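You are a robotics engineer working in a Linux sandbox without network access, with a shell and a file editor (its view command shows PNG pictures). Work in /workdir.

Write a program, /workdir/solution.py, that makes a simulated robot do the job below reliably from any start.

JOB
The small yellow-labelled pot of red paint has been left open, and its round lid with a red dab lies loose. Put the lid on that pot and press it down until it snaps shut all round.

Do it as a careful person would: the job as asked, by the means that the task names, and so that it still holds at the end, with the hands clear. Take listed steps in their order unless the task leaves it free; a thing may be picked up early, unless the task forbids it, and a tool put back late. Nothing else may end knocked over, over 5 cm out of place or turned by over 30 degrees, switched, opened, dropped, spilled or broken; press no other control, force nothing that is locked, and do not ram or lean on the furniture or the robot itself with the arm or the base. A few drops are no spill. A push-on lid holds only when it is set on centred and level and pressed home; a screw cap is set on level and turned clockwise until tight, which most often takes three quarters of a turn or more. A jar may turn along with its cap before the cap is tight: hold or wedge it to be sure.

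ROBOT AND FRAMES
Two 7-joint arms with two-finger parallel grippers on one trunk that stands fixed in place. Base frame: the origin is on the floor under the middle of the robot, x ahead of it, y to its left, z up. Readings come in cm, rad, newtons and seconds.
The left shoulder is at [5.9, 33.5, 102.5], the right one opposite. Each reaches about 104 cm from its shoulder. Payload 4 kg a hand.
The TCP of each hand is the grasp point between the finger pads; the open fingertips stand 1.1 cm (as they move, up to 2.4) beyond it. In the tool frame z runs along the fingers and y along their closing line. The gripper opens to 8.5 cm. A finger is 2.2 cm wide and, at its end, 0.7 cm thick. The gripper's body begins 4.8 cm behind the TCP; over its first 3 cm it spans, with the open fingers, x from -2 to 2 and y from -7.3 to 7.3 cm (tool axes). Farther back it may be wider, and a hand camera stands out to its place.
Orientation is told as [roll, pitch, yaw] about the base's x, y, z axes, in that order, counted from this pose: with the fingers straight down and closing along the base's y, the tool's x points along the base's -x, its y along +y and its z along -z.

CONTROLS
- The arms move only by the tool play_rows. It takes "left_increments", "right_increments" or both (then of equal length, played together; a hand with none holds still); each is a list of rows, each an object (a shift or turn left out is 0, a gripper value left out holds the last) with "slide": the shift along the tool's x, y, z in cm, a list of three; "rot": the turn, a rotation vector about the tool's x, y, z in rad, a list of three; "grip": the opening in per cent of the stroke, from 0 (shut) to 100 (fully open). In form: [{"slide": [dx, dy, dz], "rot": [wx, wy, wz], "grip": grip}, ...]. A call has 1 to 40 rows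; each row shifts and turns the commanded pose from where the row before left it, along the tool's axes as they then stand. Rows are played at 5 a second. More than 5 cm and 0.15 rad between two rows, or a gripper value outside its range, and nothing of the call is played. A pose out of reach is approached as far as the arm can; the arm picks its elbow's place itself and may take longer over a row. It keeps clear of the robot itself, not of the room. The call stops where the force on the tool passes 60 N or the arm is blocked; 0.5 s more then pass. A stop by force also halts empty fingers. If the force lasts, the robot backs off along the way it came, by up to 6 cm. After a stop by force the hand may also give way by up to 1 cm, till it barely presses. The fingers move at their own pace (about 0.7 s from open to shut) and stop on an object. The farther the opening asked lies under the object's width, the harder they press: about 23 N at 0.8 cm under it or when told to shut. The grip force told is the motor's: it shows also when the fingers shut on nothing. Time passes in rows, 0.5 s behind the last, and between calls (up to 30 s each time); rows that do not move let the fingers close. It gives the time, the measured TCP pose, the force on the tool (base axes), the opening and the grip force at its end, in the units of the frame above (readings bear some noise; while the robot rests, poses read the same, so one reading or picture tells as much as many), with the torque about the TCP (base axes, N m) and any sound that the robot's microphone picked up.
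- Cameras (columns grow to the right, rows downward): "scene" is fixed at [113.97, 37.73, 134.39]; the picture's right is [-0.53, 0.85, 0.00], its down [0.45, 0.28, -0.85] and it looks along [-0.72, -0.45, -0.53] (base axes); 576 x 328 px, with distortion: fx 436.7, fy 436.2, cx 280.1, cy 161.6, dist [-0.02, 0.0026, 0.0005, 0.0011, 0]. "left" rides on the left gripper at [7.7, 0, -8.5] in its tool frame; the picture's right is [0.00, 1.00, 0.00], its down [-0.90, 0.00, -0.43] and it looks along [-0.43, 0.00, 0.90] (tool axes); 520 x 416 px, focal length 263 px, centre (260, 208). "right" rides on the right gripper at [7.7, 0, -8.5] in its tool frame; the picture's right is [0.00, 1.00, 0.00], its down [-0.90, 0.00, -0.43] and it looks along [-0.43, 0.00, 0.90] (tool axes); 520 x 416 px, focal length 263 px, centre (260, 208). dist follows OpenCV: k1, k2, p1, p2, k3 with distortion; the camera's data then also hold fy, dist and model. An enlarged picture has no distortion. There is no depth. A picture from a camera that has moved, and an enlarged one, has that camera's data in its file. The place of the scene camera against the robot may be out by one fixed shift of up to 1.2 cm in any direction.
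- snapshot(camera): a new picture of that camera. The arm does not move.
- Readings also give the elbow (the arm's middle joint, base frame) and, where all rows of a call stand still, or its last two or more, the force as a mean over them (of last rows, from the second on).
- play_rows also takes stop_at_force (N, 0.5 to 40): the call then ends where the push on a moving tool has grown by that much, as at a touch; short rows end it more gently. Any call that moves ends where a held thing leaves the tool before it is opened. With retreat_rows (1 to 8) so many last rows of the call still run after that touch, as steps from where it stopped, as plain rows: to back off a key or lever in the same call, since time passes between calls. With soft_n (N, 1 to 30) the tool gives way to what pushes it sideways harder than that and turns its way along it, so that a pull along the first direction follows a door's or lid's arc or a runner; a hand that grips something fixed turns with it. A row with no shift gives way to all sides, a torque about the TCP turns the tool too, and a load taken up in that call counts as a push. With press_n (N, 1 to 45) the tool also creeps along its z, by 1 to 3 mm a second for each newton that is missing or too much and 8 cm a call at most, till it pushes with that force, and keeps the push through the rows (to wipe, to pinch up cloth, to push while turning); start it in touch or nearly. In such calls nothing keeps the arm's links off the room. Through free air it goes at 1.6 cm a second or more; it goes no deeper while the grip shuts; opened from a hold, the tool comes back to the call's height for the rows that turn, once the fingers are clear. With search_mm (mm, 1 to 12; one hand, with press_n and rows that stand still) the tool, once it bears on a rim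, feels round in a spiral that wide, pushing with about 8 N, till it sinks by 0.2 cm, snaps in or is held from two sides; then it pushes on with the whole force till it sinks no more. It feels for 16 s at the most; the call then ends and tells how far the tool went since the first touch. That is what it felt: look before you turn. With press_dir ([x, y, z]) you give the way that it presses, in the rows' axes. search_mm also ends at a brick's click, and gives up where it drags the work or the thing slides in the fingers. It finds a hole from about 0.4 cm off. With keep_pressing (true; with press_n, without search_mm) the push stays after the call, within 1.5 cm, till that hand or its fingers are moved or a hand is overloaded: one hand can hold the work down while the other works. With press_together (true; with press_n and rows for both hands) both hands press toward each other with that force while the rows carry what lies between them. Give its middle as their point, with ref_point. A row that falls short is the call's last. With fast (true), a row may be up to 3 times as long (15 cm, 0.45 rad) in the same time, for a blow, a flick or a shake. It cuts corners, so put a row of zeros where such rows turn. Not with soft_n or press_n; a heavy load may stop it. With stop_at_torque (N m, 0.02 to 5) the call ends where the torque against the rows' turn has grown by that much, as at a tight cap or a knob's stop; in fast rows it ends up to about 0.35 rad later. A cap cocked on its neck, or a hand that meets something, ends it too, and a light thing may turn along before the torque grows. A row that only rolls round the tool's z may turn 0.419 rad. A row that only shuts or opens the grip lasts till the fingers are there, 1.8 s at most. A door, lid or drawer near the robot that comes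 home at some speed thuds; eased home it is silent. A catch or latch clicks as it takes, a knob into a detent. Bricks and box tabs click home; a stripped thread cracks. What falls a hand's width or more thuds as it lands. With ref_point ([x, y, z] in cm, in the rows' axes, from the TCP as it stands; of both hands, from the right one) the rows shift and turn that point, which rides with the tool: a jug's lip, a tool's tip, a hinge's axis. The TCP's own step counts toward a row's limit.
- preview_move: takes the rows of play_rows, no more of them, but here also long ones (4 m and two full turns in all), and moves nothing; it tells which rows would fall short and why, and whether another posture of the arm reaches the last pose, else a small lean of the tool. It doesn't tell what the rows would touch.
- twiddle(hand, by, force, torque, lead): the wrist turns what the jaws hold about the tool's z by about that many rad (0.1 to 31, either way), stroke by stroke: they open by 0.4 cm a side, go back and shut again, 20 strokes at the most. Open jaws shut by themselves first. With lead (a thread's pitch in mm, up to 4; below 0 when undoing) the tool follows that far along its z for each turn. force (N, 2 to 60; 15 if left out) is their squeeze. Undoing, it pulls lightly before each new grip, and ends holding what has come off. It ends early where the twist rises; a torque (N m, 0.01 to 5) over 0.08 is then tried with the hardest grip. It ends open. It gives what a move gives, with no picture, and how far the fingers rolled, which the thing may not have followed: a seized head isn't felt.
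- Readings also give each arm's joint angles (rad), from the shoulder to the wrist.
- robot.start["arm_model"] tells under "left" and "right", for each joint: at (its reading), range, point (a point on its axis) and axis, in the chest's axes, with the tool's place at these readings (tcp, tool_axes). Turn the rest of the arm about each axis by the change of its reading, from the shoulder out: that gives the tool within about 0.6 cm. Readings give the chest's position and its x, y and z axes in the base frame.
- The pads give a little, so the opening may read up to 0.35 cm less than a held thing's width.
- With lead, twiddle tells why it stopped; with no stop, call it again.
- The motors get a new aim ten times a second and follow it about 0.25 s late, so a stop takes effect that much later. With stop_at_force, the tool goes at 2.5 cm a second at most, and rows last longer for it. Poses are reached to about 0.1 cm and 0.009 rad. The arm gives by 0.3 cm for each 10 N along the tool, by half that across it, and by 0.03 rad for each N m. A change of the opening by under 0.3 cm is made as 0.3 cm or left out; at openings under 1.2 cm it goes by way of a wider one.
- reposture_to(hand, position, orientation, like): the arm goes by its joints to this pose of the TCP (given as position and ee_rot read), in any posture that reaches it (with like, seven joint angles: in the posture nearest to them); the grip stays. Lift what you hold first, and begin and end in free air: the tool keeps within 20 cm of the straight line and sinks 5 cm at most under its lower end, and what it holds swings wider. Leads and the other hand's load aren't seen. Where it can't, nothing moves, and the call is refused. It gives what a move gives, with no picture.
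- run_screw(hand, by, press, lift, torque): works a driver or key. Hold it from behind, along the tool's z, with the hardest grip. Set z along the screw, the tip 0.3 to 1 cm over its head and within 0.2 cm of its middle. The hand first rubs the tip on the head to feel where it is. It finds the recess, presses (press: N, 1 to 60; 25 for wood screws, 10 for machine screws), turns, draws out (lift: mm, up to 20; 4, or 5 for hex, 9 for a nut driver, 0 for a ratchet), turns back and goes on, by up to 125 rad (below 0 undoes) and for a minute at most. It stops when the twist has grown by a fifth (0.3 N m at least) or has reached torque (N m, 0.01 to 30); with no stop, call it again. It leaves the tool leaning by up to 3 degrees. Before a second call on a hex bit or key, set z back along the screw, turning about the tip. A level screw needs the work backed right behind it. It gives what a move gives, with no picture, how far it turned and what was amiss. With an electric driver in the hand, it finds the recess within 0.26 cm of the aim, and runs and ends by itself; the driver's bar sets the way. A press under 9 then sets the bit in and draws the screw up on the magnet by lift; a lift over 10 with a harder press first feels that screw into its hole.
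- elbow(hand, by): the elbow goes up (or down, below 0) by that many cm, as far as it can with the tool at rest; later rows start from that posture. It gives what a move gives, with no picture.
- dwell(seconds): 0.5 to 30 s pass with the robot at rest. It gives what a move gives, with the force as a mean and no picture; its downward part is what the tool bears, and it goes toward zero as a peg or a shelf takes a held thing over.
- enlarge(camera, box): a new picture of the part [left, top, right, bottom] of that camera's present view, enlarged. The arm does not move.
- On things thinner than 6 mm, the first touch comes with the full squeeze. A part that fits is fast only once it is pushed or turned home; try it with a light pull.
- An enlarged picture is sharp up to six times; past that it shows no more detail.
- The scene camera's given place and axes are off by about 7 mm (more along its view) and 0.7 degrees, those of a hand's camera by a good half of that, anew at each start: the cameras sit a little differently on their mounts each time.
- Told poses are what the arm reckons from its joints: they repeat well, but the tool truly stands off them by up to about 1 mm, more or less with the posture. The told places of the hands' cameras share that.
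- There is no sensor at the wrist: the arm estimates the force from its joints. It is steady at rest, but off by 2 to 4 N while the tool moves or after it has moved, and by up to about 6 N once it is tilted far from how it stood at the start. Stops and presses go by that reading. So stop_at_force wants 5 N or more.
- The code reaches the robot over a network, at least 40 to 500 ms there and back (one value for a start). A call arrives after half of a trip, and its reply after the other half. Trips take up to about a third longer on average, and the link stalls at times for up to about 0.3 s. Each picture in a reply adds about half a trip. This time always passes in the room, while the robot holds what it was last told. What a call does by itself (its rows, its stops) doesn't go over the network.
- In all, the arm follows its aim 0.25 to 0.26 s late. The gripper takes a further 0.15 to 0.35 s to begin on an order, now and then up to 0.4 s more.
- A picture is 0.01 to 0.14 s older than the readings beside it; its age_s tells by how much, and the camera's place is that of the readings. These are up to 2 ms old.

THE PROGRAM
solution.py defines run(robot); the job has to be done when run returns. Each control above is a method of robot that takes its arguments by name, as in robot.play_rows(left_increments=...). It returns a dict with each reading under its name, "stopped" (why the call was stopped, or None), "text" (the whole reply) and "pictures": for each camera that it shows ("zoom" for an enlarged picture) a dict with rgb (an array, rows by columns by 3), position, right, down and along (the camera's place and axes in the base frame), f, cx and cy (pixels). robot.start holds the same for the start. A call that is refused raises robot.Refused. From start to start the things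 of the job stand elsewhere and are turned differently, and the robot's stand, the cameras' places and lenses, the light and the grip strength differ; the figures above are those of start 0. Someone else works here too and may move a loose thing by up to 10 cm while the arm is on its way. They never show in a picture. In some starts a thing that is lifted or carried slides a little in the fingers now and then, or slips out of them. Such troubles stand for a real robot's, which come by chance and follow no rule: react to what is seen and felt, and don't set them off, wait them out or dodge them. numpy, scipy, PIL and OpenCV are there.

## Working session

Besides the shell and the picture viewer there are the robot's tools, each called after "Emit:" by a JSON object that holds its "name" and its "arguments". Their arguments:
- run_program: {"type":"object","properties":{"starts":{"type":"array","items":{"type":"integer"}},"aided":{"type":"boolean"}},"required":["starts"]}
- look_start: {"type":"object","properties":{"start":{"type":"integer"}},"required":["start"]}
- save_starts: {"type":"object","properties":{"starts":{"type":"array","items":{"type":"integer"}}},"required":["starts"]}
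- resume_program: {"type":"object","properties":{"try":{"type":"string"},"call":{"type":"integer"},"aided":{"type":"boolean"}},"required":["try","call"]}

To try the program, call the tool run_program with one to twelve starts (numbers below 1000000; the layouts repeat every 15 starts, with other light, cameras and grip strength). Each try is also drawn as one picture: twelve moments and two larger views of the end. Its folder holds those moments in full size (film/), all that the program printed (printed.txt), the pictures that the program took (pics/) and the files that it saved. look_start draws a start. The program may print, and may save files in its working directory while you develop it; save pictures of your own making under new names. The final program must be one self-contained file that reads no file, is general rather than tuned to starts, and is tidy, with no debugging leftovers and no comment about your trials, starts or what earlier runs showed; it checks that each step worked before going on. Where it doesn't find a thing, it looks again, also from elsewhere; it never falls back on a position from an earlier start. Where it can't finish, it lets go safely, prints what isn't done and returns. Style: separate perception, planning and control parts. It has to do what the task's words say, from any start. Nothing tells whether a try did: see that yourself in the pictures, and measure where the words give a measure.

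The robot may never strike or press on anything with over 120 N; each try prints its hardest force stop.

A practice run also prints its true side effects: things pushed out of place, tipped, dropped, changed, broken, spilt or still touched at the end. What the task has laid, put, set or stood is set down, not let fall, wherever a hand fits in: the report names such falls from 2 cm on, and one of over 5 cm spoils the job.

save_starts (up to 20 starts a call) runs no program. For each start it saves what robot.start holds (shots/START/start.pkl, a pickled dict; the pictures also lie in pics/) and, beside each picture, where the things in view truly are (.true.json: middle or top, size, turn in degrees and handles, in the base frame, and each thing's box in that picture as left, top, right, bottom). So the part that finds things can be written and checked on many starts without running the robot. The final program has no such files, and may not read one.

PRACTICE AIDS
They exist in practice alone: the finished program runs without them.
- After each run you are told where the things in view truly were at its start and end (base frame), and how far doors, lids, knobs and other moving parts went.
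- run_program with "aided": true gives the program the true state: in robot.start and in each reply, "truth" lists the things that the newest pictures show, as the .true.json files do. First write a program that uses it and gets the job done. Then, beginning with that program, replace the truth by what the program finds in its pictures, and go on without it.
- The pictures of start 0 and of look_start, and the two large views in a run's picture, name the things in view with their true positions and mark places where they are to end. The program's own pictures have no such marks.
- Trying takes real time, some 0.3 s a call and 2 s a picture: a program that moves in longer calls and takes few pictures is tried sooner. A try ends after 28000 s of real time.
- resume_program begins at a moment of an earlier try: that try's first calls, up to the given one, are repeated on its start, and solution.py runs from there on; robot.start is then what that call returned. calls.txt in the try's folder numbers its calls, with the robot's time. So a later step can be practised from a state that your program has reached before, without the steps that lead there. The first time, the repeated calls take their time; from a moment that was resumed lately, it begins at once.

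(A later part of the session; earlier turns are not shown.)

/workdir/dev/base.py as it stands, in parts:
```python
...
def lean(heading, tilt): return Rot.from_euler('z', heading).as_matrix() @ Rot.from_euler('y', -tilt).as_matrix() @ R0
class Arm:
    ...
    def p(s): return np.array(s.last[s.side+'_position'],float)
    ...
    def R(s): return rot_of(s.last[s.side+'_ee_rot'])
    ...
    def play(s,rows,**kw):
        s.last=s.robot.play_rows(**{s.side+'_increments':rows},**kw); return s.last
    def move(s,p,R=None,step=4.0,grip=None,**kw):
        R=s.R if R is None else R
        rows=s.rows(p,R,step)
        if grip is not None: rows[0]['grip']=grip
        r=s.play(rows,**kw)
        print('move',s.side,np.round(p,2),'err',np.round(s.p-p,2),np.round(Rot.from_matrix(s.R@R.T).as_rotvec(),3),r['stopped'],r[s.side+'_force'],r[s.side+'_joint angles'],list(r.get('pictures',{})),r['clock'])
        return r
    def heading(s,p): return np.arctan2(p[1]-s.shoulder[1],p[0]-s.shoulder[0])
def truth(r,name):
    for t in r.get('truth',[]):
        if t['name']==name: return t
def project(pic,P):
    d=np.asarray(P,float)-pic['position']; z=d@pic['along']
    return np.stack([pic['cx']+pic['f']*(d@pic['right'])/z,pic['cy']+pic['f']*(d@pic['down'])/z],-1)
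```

```bash
cd /workdir; ls -R runs/002_start0; grep ^move runs/002_start0/printed.txt; cat runs/002_start0/calls.txt; cat > dev/sheet.py <<'EOF'
import sys
from PIL import Image
out=sys.argv[1]; n=int(sys.argv[2]); ims=[Image.open(f).convert('RGB') for f in sys.argv[3:]]
w=max(i.size[0] for i in ims); h=max(i.size[1] for i in ims)
S=Image.new('RGB',(w*n,h*((len(ims)+n-1)//n)))
for i,m in enumerate(ims): S.paste(m,((i%n)*w,(i//n)*h))
S.save(out)
EOF
python3 dev/sheet.py /tmp/s.png 4 $(ls runs/002_start0/pics/*.png | grep -v 000_)
```

```text
runs/002_start0:
calls.txt
film
film.png
pics
printed.txt
solution.py

runs/002_start0/film:
00_0s.png
01_0s.png
02_5s.png
03_5s.png
04_11s.png
05_11s.png
06_19s.png
07_19s.png
08_26s.png
09_26s.png
10_29s.png
11_29s.png

runs/002_start0/pics:
000_left.json
000_left.png
000_right.json
000_right.png
000_scene.json
000_scene.png
003_right.json
003_right.png
005_zoom.json
005_zoom.png
009_right.json
009_right.png
010_zoom.json
010_zoom.png
015_right.json
015_right.png
016_zoom.json
016_zoom.png
020_right.json
020_right.png
021_zoom.json
021_zoom.png
move right [70.99  6.38 94.62] err [ 0.08 -0.02  0.12] [ 0.002  0.001 -0.004] None [-1.1, -0.7, 0.1] [0.358, 1.098, -0.827, 0.572, 0.78, 1.335, 2.911] [] 3.4
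move right [69.98  5.76 84.44] err [0.05 0.01 0.23] [-0.006 -0.004  0.003] None [-0.9, -0.6, 0.9] [0.286, 1.147, -0.81, 0.853, 0.855, 1.086, 2.777] [] 4.9
move right [69.33  5.36 93.29] err [-0.04 -0.02 -0.33] [ 0.     0.004 -0.004] None [-0.1, -1.8, -0.4] [0.805, 0.735, 0.422, 1.649, 1.068, -0.255, 1.902] [] 9.4
move right [67.32  4.14 81.15] err [-0.02 -0.04 -0.03] [ 0.005 -0.004  0.004] None [1.0, -2.0, 0.7] [0.96, 1.011, 0.674, 1.784, 0.604, -0.607, 2.166] [] 11.2
move right [67.3   4.1  93.12] err [-0.03  0.12  0.03] [-0.001  0.002  0.   ] None [0.6, -1.2, 0.5] [0.874, 0.712, 0.522, 1.744, 0.969, -0.332, 1.984] [] 14.3
move right [ 75.39  -7.61 100.72] err [ 0.07  0.   -0.02] [ 0.001 -0.002  0.001] None [0.0, -1.3, 0.0] [0.154, 1.018, -0.873, 0.562, 0.785, 1.431, 2.918] [] 18.6
move right [74.28 -8.03 90.54] err [-0.04 -0.12  0.02] [-0.002  0.001  0.001] None [-1.0, -0.9, 1.0] [0.061, 1.04, -0.836, 0.906, 0.81, 1.148, 2.777] [] 20.1
move right [73.56 -8.29 99.39] err [0.05 0.02 0.05] [ 0.002  0.006 -0.005] None [1.2, -0.9, 0.5] [0.197, 0.59, -0.229, 1.639, 1.347, 0.108, 1.866] [] 23.6
move right [71.36 -9.11 87.25] err [0.12 0.05 0.09] [ 0.003 -0.007  0.004] None [-0.4, -0.4, 1.7] [0.766, 0.838, 0.656, 1.85, 0.714, -0.524, 2.154] [] 25.8
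move right [71.48 -9.06 99.34] err [-0.04 -0.03 -0.11] [-0.002  0.001  0.   ] None [0.6, 0.7, -0.5] [0.543, 0.539, 0.293, 1.749, 1.278, -0.155, 1.794] [] 28.4
1 3.4 s play_rows
2 4.9 s play_rows
3 5.2 s snapshot
4 5.7 s enlarge
5 9.4 s play_rows
6 11.2 s play_rows
7 11.5 s snapshot
8 12.0 s enlarge
9 14.3 s play_rows
10 18.6 s play_rows
11 20.1 s play_rows
12 20.5 s snapshot
13 20.9 s enlarge
14 23.6 s play_rows
15 25.8 s play_rows
16 26.1 s snapshot
17 26.6 s enlarge
18 28.4 s play_rows
```

View /tmp/s.png

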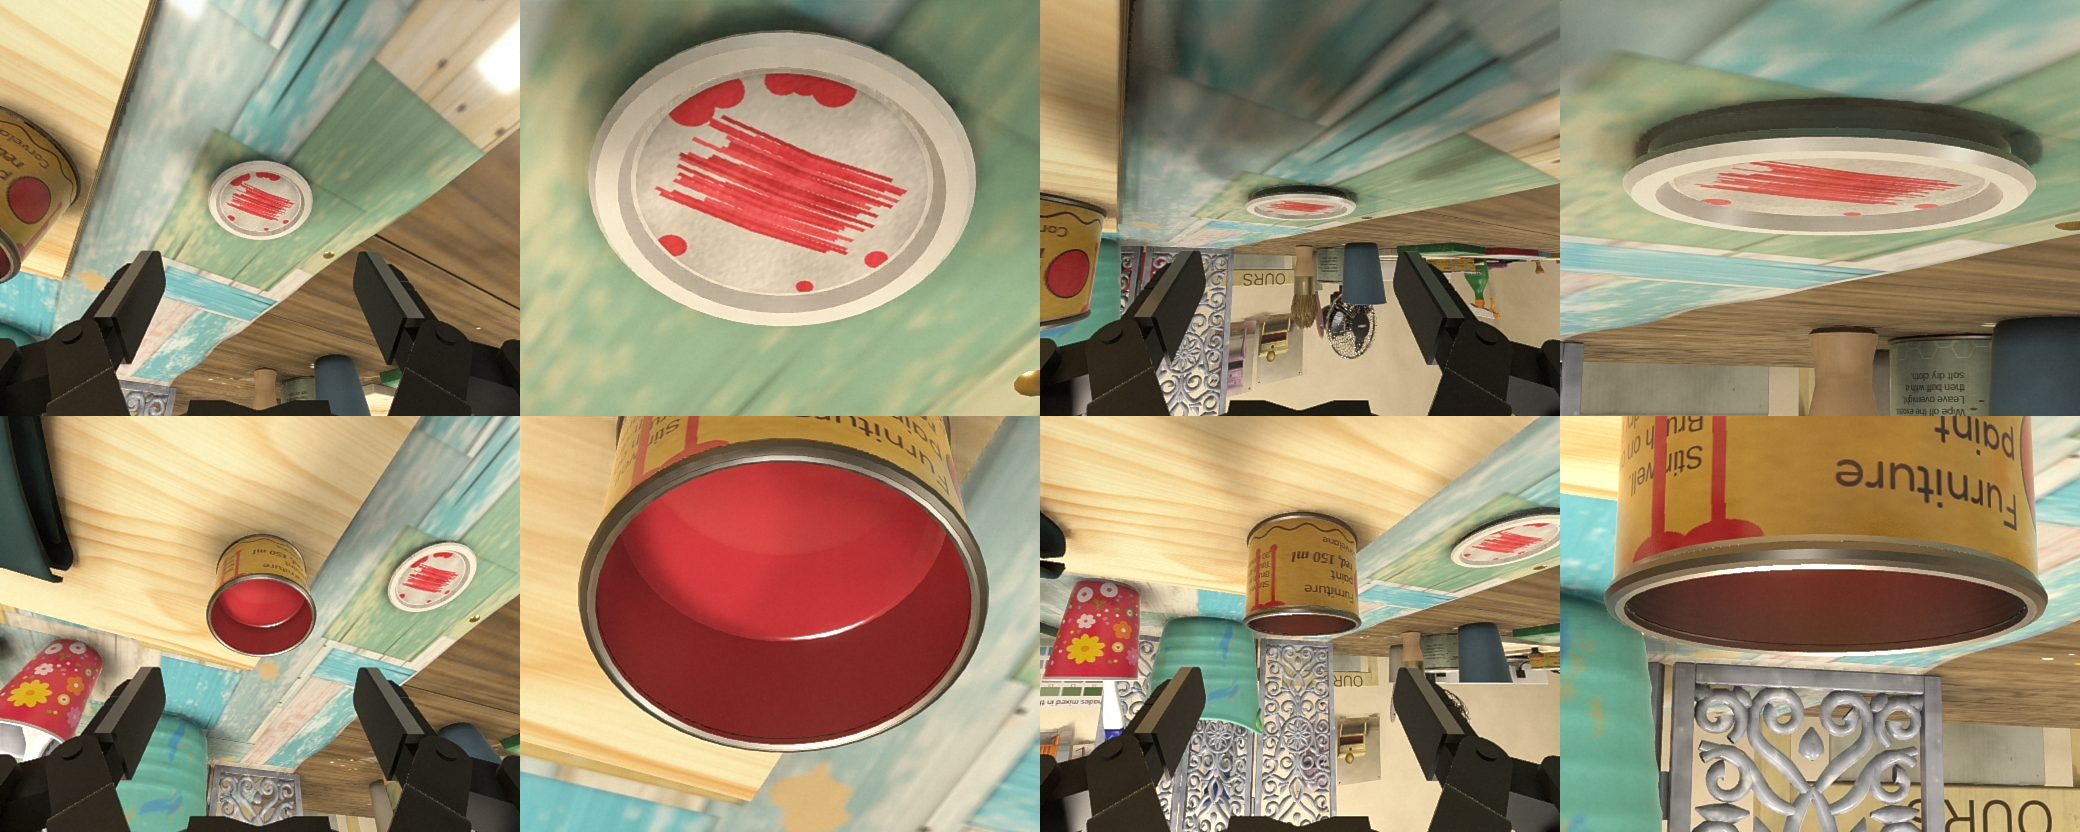

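```bash
cd /workdir; cat >> dev/base.py <<'EOF'
def ori(heading,tilt,roll=np.pi): return lean(heading,tilt)@Rot.from_euler('z',roll).as_matrix()
def show(a,tag):
    r=a.last; s=a.side
    print(tag,'p',r[s+'_position'],'rot',r[s+'_ee_rot'],'F',r[s+'_force'],'T',r[s+'_torque'],'gap',r[s+'_finger_gap'],r[s+'_finger_force'],'stop',r['stopped'],'t',r['clock'])
    extra=[l for l in r['text'].split('\n') if not l.startswith(('left','right','chest','clock'))]
    if extra: print('    ',extra)
    for n in ('red paint pot lid','red paint pot'):
        t=truth(r,n)
        if t: print('    ',n,t['centre'],t['tilt'],t['foot_top_z'],{k:v for k,v in t.items() if k not in('name','centre','tilt','foot_top_z','size','box')})
def snap(a,c=None,half=None):
    r=a.robot.snapshot(camera=a.side)
    for n in ('red paint pot lid','red paint pot'):
        t=truth(r,n)
        if t: print('   snap',n,t['centre'],t['tilt'],t['foot_top_z'])
    return r
def scenezoom(robot,c,half=48):
    u,v=project(robot.start['pictures']['scene'],c)
    u=np.clip(u,half,576-half); v=np.clip(v,half*.6,328-half*.6)
    return robot.enlarge(camera='scene',box=[int(u-half),int(v-half*.6),int(u+half),int(v+half*.6)])
EOF
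cat dev/base.py > solution.py; cat >> solution.py <<'EOF'
def run(robot):
    a=Arm(robot,'right')
    lid=np.array([72,7,76.0]); pot=np.array([76.5,-7.2,82.9])
    th=0.45; h=a.heading(lid); R=ori(h,th)
    fw=np.array([np.cos(h),np.sin(h),0])
    def tcp(corner,R,reach): return corner-R@np.array([-1.1,0,reach])
    a.move(a.p+[8,8,0],ori(h/2,th/2,np.pi/2))
    corner=lid-0.35*fw
    a.move(tcp(corner+[0,0,10],R,1.62),R,grip=95); show(a,'above'); 
    a.play([{}]*3); show(a,'still'); snap(a)
    a.move(tcp(corner+[0,0,1.2],R,1.62),R); show(a,'low'); snap(a)
    a.move(a.p-[0,0,2.0],R,step=0.2,stop_at_force=6); show(a,'touch')
    a.play([{}]*3); show(a,'still')
    for k in range(4):
        a.move(a.p+[0,0,0.15],R); show(a,'up')
    a.move(tcp(corner+[0,0,0.25],R,1.62),R); show(a,'grasp pose')
    a.play([{'grip':70},{},{}]); show(a,'closed'); snap(a); scenezoom(robot,lid)
    g=a.p.copy(); Rg=a.R
    off=Rg.T@(lid-g)
    a.move(a.p+[0,0,3],R); show(a,'lift'); snap(a); scenezoom(robot,lid+[0,0,3])
    a.move(a.p+[0,0,9],R); show(a,'lift')
    R2=ori(a.heading(pot),th)
    a.move(pot+[0,0,4]-R2@off,R2); show(a,'over'); snap(a)
    a.move(pot+[0,0,0.6]-R2@off,R2); show(a,'near'); snap(a); scenezoom(robot,pot)
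    a.move(a.p-[0,0,1.5],R2,step=0.15,stop_at_force=6); show(a,'touch'); snap(a); scenezoom(robot,pot)
    a.play([{'grip':100},{},{}]); show(a,'open'); snap(a); scenezoom(robot,pot)
    a.move(a.p+[0,0,5],R2); show(a,'up'); snap(a); scenezoom(robot,pot)
EOF
```

```text
(no output)
```

Emit:
{"name": "run_program", "arguments": {"starts": [0], "aided": true}}

```text
start 0: the program ran to its end; ended at 39 s after 34 calls; force stops 0; side effects: none; picture: runs/003_start0/film.png
truly, at the start (base frame, cm): red paint pot middle [76.5, -7.2, 80.0], turned -111.0 degrees; gift tag middle [73.8, -36.5, 80.8], turned -82.0 degrees; folded apron middle [74.0, -33.6, 79.0], turned -90.0 degrees; plywood board middle [73.3, -32.9, 76.5], turned -93.0 degrees; red paint pot lid middle [72.0, 7.0, 76.4], turned -90.0 degrees
truly, at the end (base frame, cm): red paint pot middle [76.5, -7.2, 80.0], turned -111.0 degrees; red paint pot lid middle [76.5, -7.2, 83.0], turned -101.0 degrees; flowered beaker middle [94.7, -23.3, 81.1], turned -65.0 degrees; white paint brush middle [97.6, -22.7, 85.9], turned -78.0 degrees; folded apron middle [74.0, -33.6, 79.0], turned -90.0 degrees; plywood board middle [73.3, -32.9, 76.5], turned -93.0 degrees; gift tag middle [73.8, -36.5, 80.8], turned -82.0 degrees; flowered beaker middle [94.7, -33.8, 81.1], turned -69.0 degrees; small water tub middle [111.7, -11.8, 85.5], turned -76.0 degrees; round wax brush middle [103.5, 27.5, 83.9], turned -90.0 degrees
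ht [76.46 -7.2  85.64] err [-0.    0.    0.22] [-0.003 -0.005 -0.001] None [0.5, 0.3, -1.4] [0.298, 0.925, -0.113, 1.119, 0.148, 0.651, -0.087] [] 29.6
near p [76.46, -7.2, 85.86] rot [0.005, 0.454, -2.784] F [0.5, 0.3, -1.4] T [0.15, -0.05, -0.1] gap 6.96 18.8 stop None t 29.6
     red paint pot lid [76.5, -7.2, 84.1] 0 [83.8, 84.5] {'yaw': -101.0}
     red paint pot [76.5, -7.2, 80.0] 0 [77.1, 82.9] {'yaw': -111.0}
   snap red paint pot lid [76.5, -7.2, 83.9] 0 [83.5, 84.3]
   snap red paint pot [76.5, -7.2, 80.0] 0 [77.1, 82.9]
move right [76.46 -7.2  84.36] err [-0.02 -0.02  0.52] [ 0.003  0.004 -0.002] stopped in row 9 (right hand): the force on the tool changed by as much as was asked; the commanded pose now lies on the row's line, as far along as the tool got [0.7, -0.3, 1.7] [0.291, 0.941, -0.119, 1.119, 0.145, 0.642, -0.082] [] 33.2
touch p [76.44, -7.22, 84.88] rot [-0.005, 0.447, -2.789] F [0.7, -0.3, 1.7] T [0.29, -0.04, 0.04] gap 6.96 19.9 stop stopped in row 9 (right hand): the force on the tool changed by as much as was asked; the commanded pose now lies on the row's line, as far along as the tool got t 33.2
     ["stopped in row 9 (right hand): the force on the tool changed by as much as was asked; the commanded pose now lies on the row's line, as far along as the tool got"]
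     red paint pot lid [76.5, -7.2, 83.2] 1 [82.8, 83.6] {'yaw': -101.0}
     red paint pot [76.5, -7.2, 80.0] 0 [77.1, 82.9] {'yaw': -111.0}
   snap red paint pot lid [76.5, -7.2, 83.2] 1 [82.8, 83.6]
   snap red paint pot [76.5, -7.2, 80.0] 0 [77.1, 82.9]
open p [76.44, -7.22, 84.88] rot [-0.005, 0.447, -2.789] F [0.5, -0.2, 1.0] T [0.29, -0.05, 0.04] gap 8.48 0.0 stop None t 36.0
     red paint pot lid [76.5, -7.2, 83.0] 0 [82.6, 83.4] {'yaw': -101.0}
     red paint pot [76.5, -7.2, 80.0] 0 [77.1, 82.9] {'yaw': -111.0}
   snap red paint pot lid [76.5, -7.2, 83.0] 0 [82.6, 83.4]
   snap red paint pot [76.5, -7.2, 80.0] 0 [77.1, 82.9]
move right [76.44 -7.22 89.88] err [-0.05 -0.03  0.02] [ 0.003  0.004 -0.002] None [0.1, -0.5, -0.6] [0.288, 0.885, -0.129, 1.066, 0.134, 0.752, -0.072] [] 38.2
up p [76.39, -7.25, 89.9] rot [-0.005, 0.447, -2.789] F [0.1, -0.5, -0.6] T [0.28, 0.03, 0.06] gap 8.48 0.1 stop None t 38.2
     red paint pot lid [76.5, -7.2, 83.0] 0 [82.6, 83.4] {'yaw': -101.0}
     red paint pot [76.5, -7.2, 80.0] 0 [77.1, 82.9] {'yaw': -111.0}
   snap red paint pot lid [76.5, -7.2, 83.0] 0 [82.6, 83.4]
   snap red paint pot [76.5, -7.2, 80.0] 0 [77.1, 82.9]
```

```bash
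cd /workdir; head -64 runs/003_start0/printed.txt | grep -v 'paint pot \[' | cut -c1-260; cat runs/003_start0/calls.txt | tr '\n' ';'; python3 dev/sheet.py /tmp/s.png 4 $(ls runs/003_start0/pics/*.png | grep -v 000_)
```

```text
move right [ 57.74 -13.99 103.05] err [ 0.03  0.04 -0.02] [ 0.     0.    -0.003] None [-1.4, -1.4, -1.1] [0.012, 0.499, -0.574, 1.36, 0.346, 1.148, 1.234] [] 2.9
move right [71.95  6.97 87.94] err [-0.04  0.1   0.1 ] [ 0.003 -0.001  0.001] None [-0.9, -1.9, -0.1] [0.476, 0.958, -0.164, 0.977, 0.183, 0.764, -0.093] [] 6.1
above p [71.91, 7.07, 88.04] rot [-0.002, 0.452, -2.592] F [-0.9, -1.9, -0.1] T [0.3, -0.37, 0.03] gap 8.12 0.0 stop None t 6.1
     red paint pot lid [72.0, 7.0, 76.4] 0 [76.0, 76.8] {'yaw': -90.0}
still p [71.87, 7.03, 88.02] rot [0.0, 0.454, -2.588] F [-0.9, -1.5, -0.6] T [0.26, -0.29, -0.05] gap 8.12 0.0 stop None t 7.5
     red paint pot lid [72.0, 7.0, 76.4] 0 [76.0, 76.8] {'yaw': -90.0}
   snap red paint pot lid [72.0, 7.0, 76.4] 0 [76.0, 76.8]
move right [71.95  6.97 79.14] err [-0.02 -0.12  0.  ] [0.002 0.001 0.003] None [-0.9, -2.0, -1.4] [0.48, 1.065, -0.141, 1.051, 0.195, 0.586, -0.106] [] 9.6
low p [71.93, 6.85, 79.14] rot [-0.002, 0.45, -2.59] F [-0.9, -2.0, -1.4] T [0.52, -0.02, -0.07] gap 8.12 0.1 stop None t 9.6
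     red paint pot lid [72.0, 7.0, 76.4] 0 [76.0, 76.8] {'yaw': -90.0}
   snap red paint pot lid [72.0, 7.0, 76.4] 0 [76.0, 76.8]
move right [71.93  6.85 77.14] err [0.03 0.03 0.62] [ 0.    -0.    -0.006] stopped in row 10 (right hand): the force on the tool changed by as much as was asked; the commanded pose now lies on the row's line, as far along as the tool got [-1.3, -2.8, -0.2] [0.
touch p [71.96, 6.88, 77.76] rot [0.0, 0.45, -2.598] F [-1.3, -2.8, -0.2] T [0.59, -0.26, 0.08] gap 8.09 3.3 stop stopped in row 10 (right hand): the force on the tool changed by as much as was asked; the commanded pose now lies on the row's line, as far along
     ["stopped in row 10 (right hand): the force on the tool changed by as much as was asked; the commanded pose now lies on the row's line, as far along as the tool got"]
     red paint pot lid [72.0, 7.0, 76.4] 0 [76.0, 76.8] {'yaw': -90.0}
still p [71.89, 6.95, 77.73] rot [0.0, 0.452, -2.598] F [-0.4, -2.0, 0.1] T [0.68, -0.26, 0.11] gap 8.12 0.2 stop None t 14.6
     red paint pot lid [72.0, 7.0, 76.4] 0 [76.0, 76.8] {'yaw': -90.0}
move right [71.89  6.95 77.88] err [-0.01 -0.04 -0.09] [-0.004  0.007  0.002] None [0.0, -2.5, -1.9] [0.483, 1.086, -0.136, 1.045, 0.197, 0.579, -0.11] [] 15.6
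up p [71.88, 6.91, 77.79] rot [0.0, 0.442, -2.59] F [0.0, -2.5, -1.9] T [0.71, -0.17, 0.18] gap 8.12 0.0 stop None t 15.6
     red paint pot lid [72.0, 7.0, 76.4] 0 [76.0, 76.8] {'yaw': -90.0}
move right [71.88  6.91 77.94] err [ 0.01 -0.02  0.12] [ 0.001 -0.002  0.002] None [0.5, -2.9, -2.3] [0.483, 1.079, -0.134, 1.059, 0.197, 0.562, -0.112] [] 16.6
up p [71.89, 6.89, 78.06] rot [0.0, 0.452, -2.59] F [0.5, -2.9, -2.3] T [0.77, -0.23, 0.13] gap 8.12 0.1 stop None t 16.6
     red paint pot lid [72.0, 7.0, 76.4] 0 [76.0, 76.8] {'yaw': -90.0}
move right [71.89  6.89 78.21] err [-0.03  0.03 -0.1 ] [ 0.001 -0.002  0.002] None [-0.1, -3.2, -2.2] [0.483, 1.077, -0.134, 1.058, 0.197, 0.565, -0.112] [] 17.7
up p [71.86, 6.92, 78.11] rot [0.0, 0.452, -2.59] F [-0.1, -3.2, -2.2] T [0.8, -0.34, 0.13] gap 8.12 0.0 stop None t 17.7
     red paint pot lid [72.0, 7.0, 76.4] 0 [76.0, 76.8] {'yaw': -90.0}
move right [71.86  6.92 78.26] err [ 0.05 -0.03  0.07] [ 0.001 -0.002 -0.007] None [0.1, -3.0, -1.5] [0.487, 1.073, -0.129, 1.058, 0.195, 0.567, -0.122] [] 18.7
up p [71.91, 6.89, 78.33] rot [0.0, 0.452, -2.599] F [0.1, -3.0, -1.5] T [0.63, -0.19, -0.05] gap 8.12 0.0 stop None t 18.7
     red paint pot lid [72.0, 7.0, 76.4] 0 [76.0, 76.8] {'yaw': -90.0}
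move right [71.95  6.97 78.19] err [ 0.01  0.01 -0.05] [ 0.001 -0.002  0.002] None [0.4, -3.0, -1.3] [0.485, 1.079, -0.134, 1.052, 0.197, 0.567, -0.112] [] 19.7
grasp pose p [71.96, 6.98, 78.14] rot [0.0, 0.452, -2.59] F [0.4, -3.0, -1.3] T [0.68, -0.05, 0.21] gap 8.12 0.0 stop None t 19.7
     red paint pot lid [72.0, 7.0, 76.4] 0 [76.0, 76.8] {'yaw': -90.0}
closed p [71.96, 6.99, 78.14] rot [0.0, 0.452, -2.59] F [0.4, -2.9, -1.4] T [0.67, -0.04, 0.18] gap 6.96 19.4 stop None t 21.8
     red paint pot lid [72.0, 7.0, 76.4] 0 [76.0, 76.8] {'yaw': -90.0}
   snap red paint pot lid [72.0, 7.0, 76.4] 0 [76.0, 76.8]
move right [71.96  6.99 81.14] err [0.   0.06 0.03] [-0.002  0.003  0.002] None [0.8, -1.6, -1.5] [0.482, 1.042, -0.143, 1.026, 0.19, 0.637, -0.103] [] 23.9
lift p [71.96, 7.05, 81.17] rot [0.0, 0.447, -2.59] F [0.8, -1.6, -1.5] T [0.35, 0.18, 0.07] gap 6.96 19.4 stop None t 23.9
     red paint pot lid [72.0, 7.1, 79.4] 1 [79.0, 79.9] {'yaw': -90.0}
   snap red paint pot lid [72.0, 7.1, 79.5] 1 [79.0, 79.9]
move right [71.96  7.05 90.17] err [ 0.03 -0.03 -0.01] [-0.003  0.004  0.002] None [-1.4, -2.9, 0.8] [0.478, 0.942, -0.161, 0.935, 0.173, 0.827, -0.08] [] 26.4
lift p [71.99, 7.02, 90.16] rot [0.0, 0.445, -2.59] F [-1.4, -2.9, 0.8] T [0.56, -0.22, 0.18] gap 6.96 19.2 stop None t 26.4
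     red paint pot lid [72.0, 7.0, 88.4] 1 [88.0, 88.8] {'yaw': -90.0}
move right [76.46 -7.2  89.04] err [-0.07  0.02 -0.  ] [ 0.002 -0.007 -0.001] None [-1.1, -0.6, -0.4] [0.293, 0.887, -0.124, 1.093, 0.143, 0.712, -0.08] [] 28.1
over p [76.39, -7.18, 89.04] rot [0.0, 0.457, -2.786] F [-1.1, -0.6, -0.4] T [0.34, -0.02, -0.16] gap 6.96 19.1 stop None t 28.1
     red paint pot lid [76.5, -7.2, 87.3] 0 [86.9, 87.7] {'yaw': -101.0}
   snap red paint pot lid [76.5, -7.2, 87.3] 0 [86.9, 87.7]
1 2.9 s play_rows;2 6.1 s play_rows;3 7.5 s play_rows;4 7.9 s snapshot;5 9.6 s play_rows;6 9.9 s snapshot;7 13.2 s play_rows;8 14.6 s play_rows;9 15.6 s play_rows;10 16.6 s play_rows;11 17.7 s play_rows;12 18.7 s play_rows;13 19.7 s play_rows;14 21.8 s play_rows;15 22.1 s snapshot;16 22.5 s enlarge;17 23.9 s play_rows;18 24.2 s snapshot;19 24.7 s enlarge;20 26.4 s play_rows;21 28.1 s play_rows;22 28.4 s snapshot;23 29.6 s play_rows;24 29.9 s snapshot;25 30.4 s enlarge;26 33.2 s play_rows;27 33.5 s snapshot;28 34.0 s enlarge;29 36.0 s play_rows;30 36.3 s snapshot;31 36.8 s enlarge;32 38.2 s play_rows;33 38.5 s snapshot;34 39.0 s enlarge;
```

View /tmp/s.png

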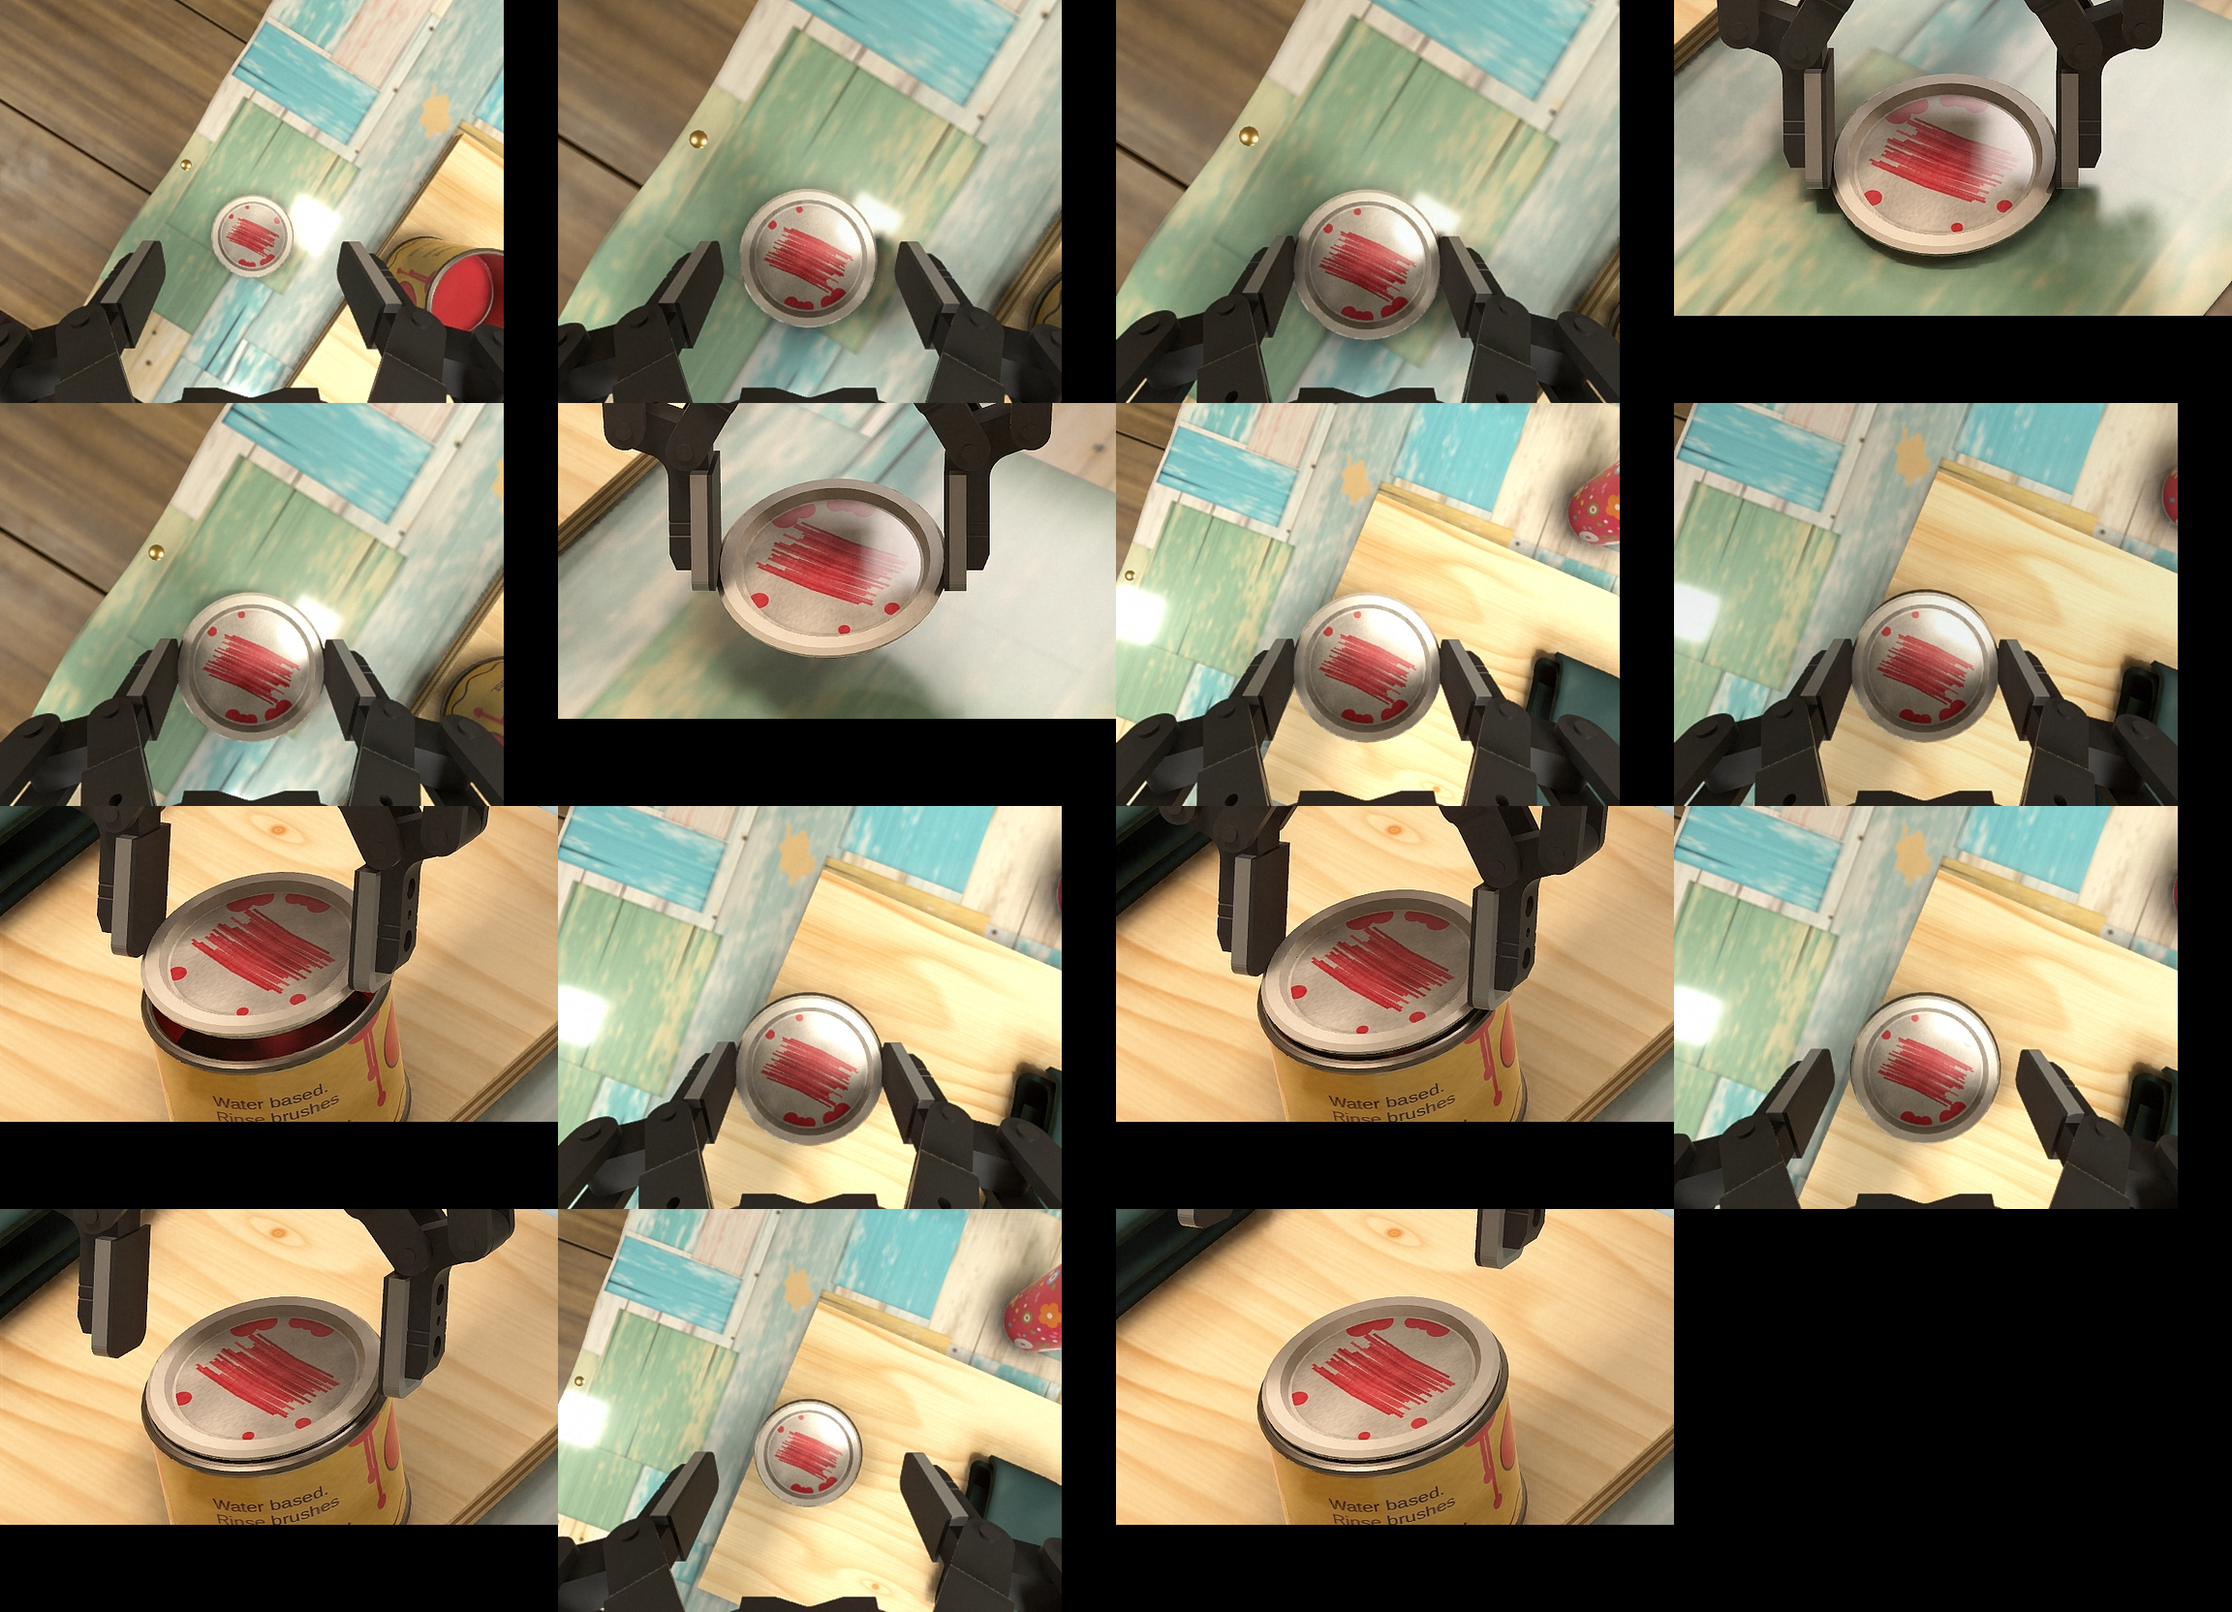

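```bash
cd /workdir; cat dev/base.py > solution.py; cat >> solution.py <<'EOF'
def run(robot):
    a=Arm(robot,'right')
    a.play([{'grip':0},{}]); show(a,'shut')
    pot=np.array([76.5,-7.2,83.4])
    th=0.3; R=ori(a.heading(pot),th)
    def tcp(corner,R,reach): return corner-R@np.array([-0.9,0,reach])
    a.move(tcp(pot+[0,0,1],R,2.4),R); show(a,'over')
    a.move(a.p-[0,0,2.5],R,step=0.2,stop_at_force=6); show(a,'touch')
    a.play([{}]*3); show(a,'still')
    d=(R.T@np.array([0,0,-1.])).tolist()
    for f in (10,15,20,25,30,35,40,45):
        a.play([{}]*5,press_n=f,press_dir=d); show(a,'press %d'%f)
    robot.enlarge(camera='scene',box=[135,205,205,265])
    a.move(a.p+[0,0,5],R); show(a,'up')
    robot.enlarge(camera='scene',box=[135,205,205,265])
EOF
```

```text
(no output)
```

Emit:
{"name": "resume_program", "arguments": {"try": "003_start0", "call": 32, "aided": true}}

```text
start 0: the program ran to its end; ended at 63 s after 15 calls; force stops 0; side effects: none; picture: runs/004_start0/film.png
truly, at the start (base frame, cm): red paint pot middle [76.5, -7.2, 80.0], turned -111.0 degrees; gift tag middle [73.8, -36.5, 80.8], turned -82.0 degrees; folded apron middle [74.0, -33.6, 79.0], turned -90.0 degrees; plywood board middle [73.3, -32.9, 76.5], turned -93.0 degrees; red paint pot lid middle [72.0, 7.0, 76.4], turned -90.0 degrees
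truly, at the end (base frame, cm): red paint pot middle [77.1, -7.0, 80.0], turned -111.0 degrees; red paint pot lid middle [77.1, -7.0, 82.9], turned -100.0 degrees; flowered beaker middle [94.7, -23.3, 81.1], turned -65.0 degrees; white paint brush middle [97.6, -22.7, 85.9], turned -78.0 degrees; folded apron middle [74.1, -33.6, 79.0], turned -90.0 degrees; plywood board middle [73.4, -32.9, 76.5], turned -93.0 degrees; gift tag middle [73.8, -36.5, 80.8], turned -82.0 degrees; flowered beaker middle [94.7, -33.8, 81.1], turned -69.0 degrees; small water tub middle [111.7, -11.8, 85.5], turned -76.0 degrees; round wax brush middle [103.5, 27.5, 83.9], turned -90.0 degrees; water cup middle [93.5, 33.5, 81.1], turned -90.0 degrees
12] gap 0.0 13.0 stop None t 49.6
     ['heard: snap']
     red paint pot lid [76.6, -7.2, 82.9] 0 [82.5, 83.3] {'yaw': -101.0}
     red paint pot [76.6, -7.2, 80.0] 0 [77.1, 82.9] {'yaw': -111.0}
press 20 p [76.78, -7.11, 85.96] rot [-0.002, 0.316, -2.787] F [-4.6, -2.4, 19.5] T [0.29, 0.38, 0.12] gap 0.0 13.0 stop None t 51.4
     red paint pot lid [76.6, -7.2, 82.9] 0 [82.5, 83.3] {'yaw': -100.0}
     red paint pot [76.6, -7.2, 80.0] 0 [77.1, 82.9] {'yaw': -111.0}
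press 25 p [76.83, -7.09, 85.96] rot [-0.002, 0.318, -2.787] F [-7.0, -3.4, 25.2] T [0.28, 0.45, 0.14] gap 0.0 13.0 stop None t 53.2
     red paint pot lid [76.7, -7.2, 82.9] 0 [82.5, 83.3] {'yaw': -100.0}
     red paint pot [76.7, -7.2, 80.0] 0 [77.1, 82.9] {'yaw': -111.0}
press 30 p [76.87, -7.05, 85.96] rot [-0.002, 0.323, -2.787] F [-7.9, -3.6, 29.9] T [0.24, 0.47, 0.13] gap 0.0 13.0 stop None t 55.0
     red paint pot lid [76.7, -7.1, 82.9] 0 [82.5, 83.3] {'yaw': -100.0}
     red paint pot [76.7, -7.1, 80.0] 0 [77.1, 82.9] {'yaw': -111.0}
press 35 p [76.96, -7.01, 85.93] rot [0.0, 0.326, -2.787] F [-9.5, -5.2, 34.7] T [0.26, 0.51, 0.14] gap 0.0 12.7 stop None t 56.9
     red paint pot lid [76.8, -7.1, 82.9] 0 [82.5, 83.3] {'yaw': -100.0}
     red paint pot [76.8, -7.1, 80.0] 0 [77.1, 82.9] {'yaw': -111.0}
press 40 p [77.03, -6.98, 85.95] rot [0.0, 0.33, -2.787] F [-10.9, -5.6, 40.0] T [0.2, 0.58, 0.15] gap 0.0 13.1 stop None t 58.7
     red paint pot lid [76.9, -7.1, 82.9] 0 [82.5, 83.3] {'yaw': -100.0}
     red paint pot [76.9, -7.1, 80.0] 0 [77.1, 82.9] {'yaw': -111.0}
press 45 p [77.2, -6.94, 86.01] rot [-0.002, 0.333, -2.786] F [-0.4, -1.0, 3.8] T [0.37, 0.52, 0.15] gap 0.0 13.3 stop stopped in row 5 (right hand): the arm was blocked; the commanded pose is now the measured one t 61.0
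     ['stops so far: 1', 'stopped in row 5 (right hand): the arm was blocked; the commanded pose is now the measured one']
     red paint pot lid [77.1, -7.0, 82.9] 0 [82.5, 83.3] {'yaw': -100.0}
     red paint pot [77.1, -7.0, 80.0] 0 [77.1, 82.9] {'yaw': -111.0}
move right [77.2  -6.94 91.01] err [ 0.01 -0.15 -0.17] [-0.002 -0.001 -0.003] None [0.4, -2.2, -0.3] [0.311, 1.011, -0.122, 0.71, 0.117, 1.124, -0.04] [] 62.7
up p [77.21, -7.09, 90.84] rot [0.002, 0.3, -2.787] F [0.4, -2.2, -0.3] T [0.33, 0.2, -0.12] gap 0.0 18.7 stop None t 62.7
     ['stops so far: 1']
     red paint pot lid [77.1, -7.0, 82.9] 0 [82.5, 83.3] {'yaw': -100.0}
     red paint pot [77.1, -7.0, 80.0] 0 [77.1, 82.9] {'yaw': -111.0}
```

```bash
cd /workdir; head -30 runs/004_start0/printed.txt | grep -v 'paint pot \[' | cut -c1-200; python3 dev/sheet.py /tmp/s.png 2 $(ls runs/004_start0/pics/*zoom.png | tail -2)
```

```text
shut p [76.4, -7.23, 89.91] rot [0.005, 0.449, -2.784] F [0.9, -0.3, 0.7] T [0.29, 0.07, 0.0] gap 0.0 18.8 stop None t 40.6
     red paint pot lid [76.5, -7.2, 83.0] 0 [82.6, 83.4] {'yaw': -101.0}
move right [76.64 -7.15 86.96] err [-0.04  0.01 -0.22] [0.    0.005 0.001] None [1.3, 0.5, 0.1] [0.305, 1.025, -0.126, 0.813, 0.124, 1.014, -0.049] [] 42.0
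over p [76.6, -7.14, 86.74] rot [-0.002, 0.295, -2.785] F [1.3, 0.5, 0.1] T [0.14, -0.01, -0.1] gap 0.0 18.5 stop None t 42.0
     red paint pot lid [76.5, -7.2, 83.0] 0 [82.6, 83.4] {'yaw': -101.0}
move right [76.6  -7.14 84.24] err [ 0.02 -0.01  1.88] [ 0.003 -0.003 -0.001] stopped in row 8 (right hand): the force on the tool changed by as much as was asked; the commanded pose now lies on the r
touch p [76.62, -7.15, 86.12] rot [-0.002, 0.304, -2.787] F [-0.1, -0.9, 2.6] T [0.26, 0.07, 0.13] gap 0.0 13.1 stop stopped in row 8 (right hand): the force on the tool changed by as much as was aske
     ["stopped in row 8 (right hand): the force on the tool changed by as much as was asked; the commanded pose now lies on the row's line, as far along as the tool got"]
     red paint pot lid [76.4, -7.2, 83.0] 0 [82.6, 83.4] {'yaw': -101.0}
still p [76.64, -7.14, 86.12] rot [-0.002, 0.304, -2.787] F [0.0, -1.0, 2.3] T [0.28, 0.08, 0.13] gap 0.0 13.3 stop None t 45.9
     red paint pot lid [76.5, -7.2, 83.0] 0 [82.6, 83.4] {'yaw': -101.0}
press 10 p [76.7, -7.12, 86.08] rot [-0.001, 0.309, -2.787] F [-1.2, -1.2, 9.3] T [0.18, 0.2, 0.11] gap 0.0 13.4 stop None t 47.7
     red paint pot lid [76.5, -7.2, 83.0] 0 [82.6, 83.4] {'yaw': -101.0}
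press 15 p [76.7, -7.11, 85.95] rot [-0.002, 0.31, -2.787] F [-3.9, -2.2, 14.0] T [0.29, 0.35, 0.12] gap 0.0 13.0 stop None t 49.6
     ['heard: snap']
     red paint pot lid [76.6, -7.2, 82.9] 0 [82.5, 83.3] {'yaw': -101.0}
press 20 p [76.78, -7.11, 85.96] rot [-0.002, 0.316, -2.787] F [-4.6, -2.4, 19.5] T [0.29, 0.38, 0.12] gap 0.0 13.0 stop None t 51.4
     red paint pot lid [76.6, -7.2, 82.9] 0 [82.5, 83.3] {'yaw': -100.0}
press 25 p [76.83, -7.09, 85.96] rot [-0.002, 0.318, -2.787] F [-7.0, -3.4, 25.2] T [0.28, 0.45, 0.14] gap 0.0 13.0 stop None t 53.2
     red paint pot lid [76.7, -7.2, 82.9] 0 [82.5, 83.3] {'yaw': -100.0}
press 30 p [76.87, -7.05, 85.96] rot [-0.002, 0.323, -2.787] F [-7.9, -3.6, 29.9] T [0.24, 0.47, 0.13] gap 0.0 13.0 stop None t 55.0
     red paint pot lid [76.7, -7.1, 82.9] 0 [82.5, 83.3] {'yaw': -100.0}
```

View /tmp/s.png

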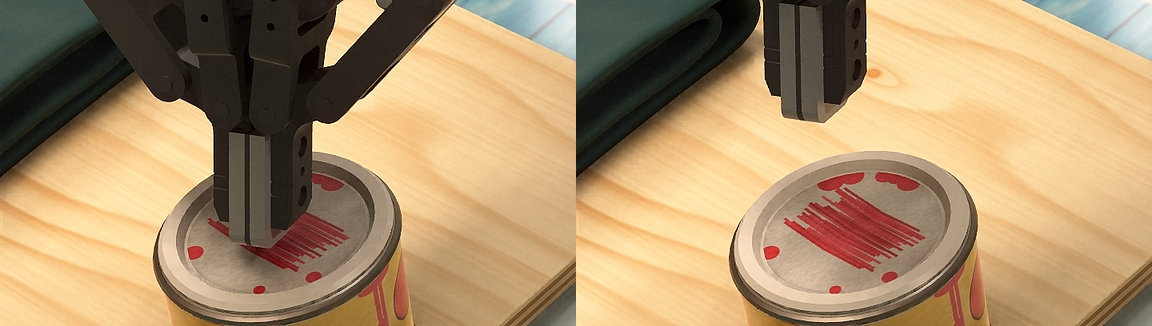

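```bash
cd /workdir; cat dev/base.py > solution.py; cat >> solution.py <<'EOF'
def run(robot):
    a=Arm(robot,'right')
    cp,cR=a.p,a.R
    def go(p,R,extra=0,**kw):
        nonlocal cp,cR
        rows=a.rows(p,R,p0=cp,Ra=cR)+[{}]*extra
        r=a.play(rows,**kw); cp,cR=np.array(p),R
        print('err',np.round(a.p-p,2),np.round(Rot.from_matrix(a.R@R.T).as_rotvec(),3),extra,r['right_force'],r['clock'])
    pot=np.array([76.5,-7.2,90.])
    h=a.heading(pot); R=ori(h,0.45)
    go(a.p+[8,8,0],ori(h/2,0.2,np.pi/2))
    go(pot,R)
    print([k for k in a.last])
    for k in range(4): go(pot,R,2)
    print('small steps')
    for k in range(1,7): go(pot+[0.05*k,0,0],R,2)
    for k in range(1,7): go(pot+[0,0,0.05*k],R,2)
    print('big steps')
    for k in range(4):
        go(pot+[-7,0,0],R,2); go(pot,R,2)
    for k in range(3):
        go(pot+[0,0,3],R,0); go(pot+[0,0,3],R,0); go(pot,R,2)
    go(pot+[-6,0,0],R,2)
    for g in (100,95,90,82,60,30,0):
        a.play([{'grip':g},{},{}]); print(g,a.last['right_finger_gap'])
        r=robot.enlarge(camera='right',box=[120,190,400,414])
    a.play([{'grip':100},{},{}])
    r=robot.enlarge(camera='right',box=[90,220,190,300])
    r=robot.enlarge(camera='right',box=[330,220,430,300])
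EOF
```

```text
(no output)
```

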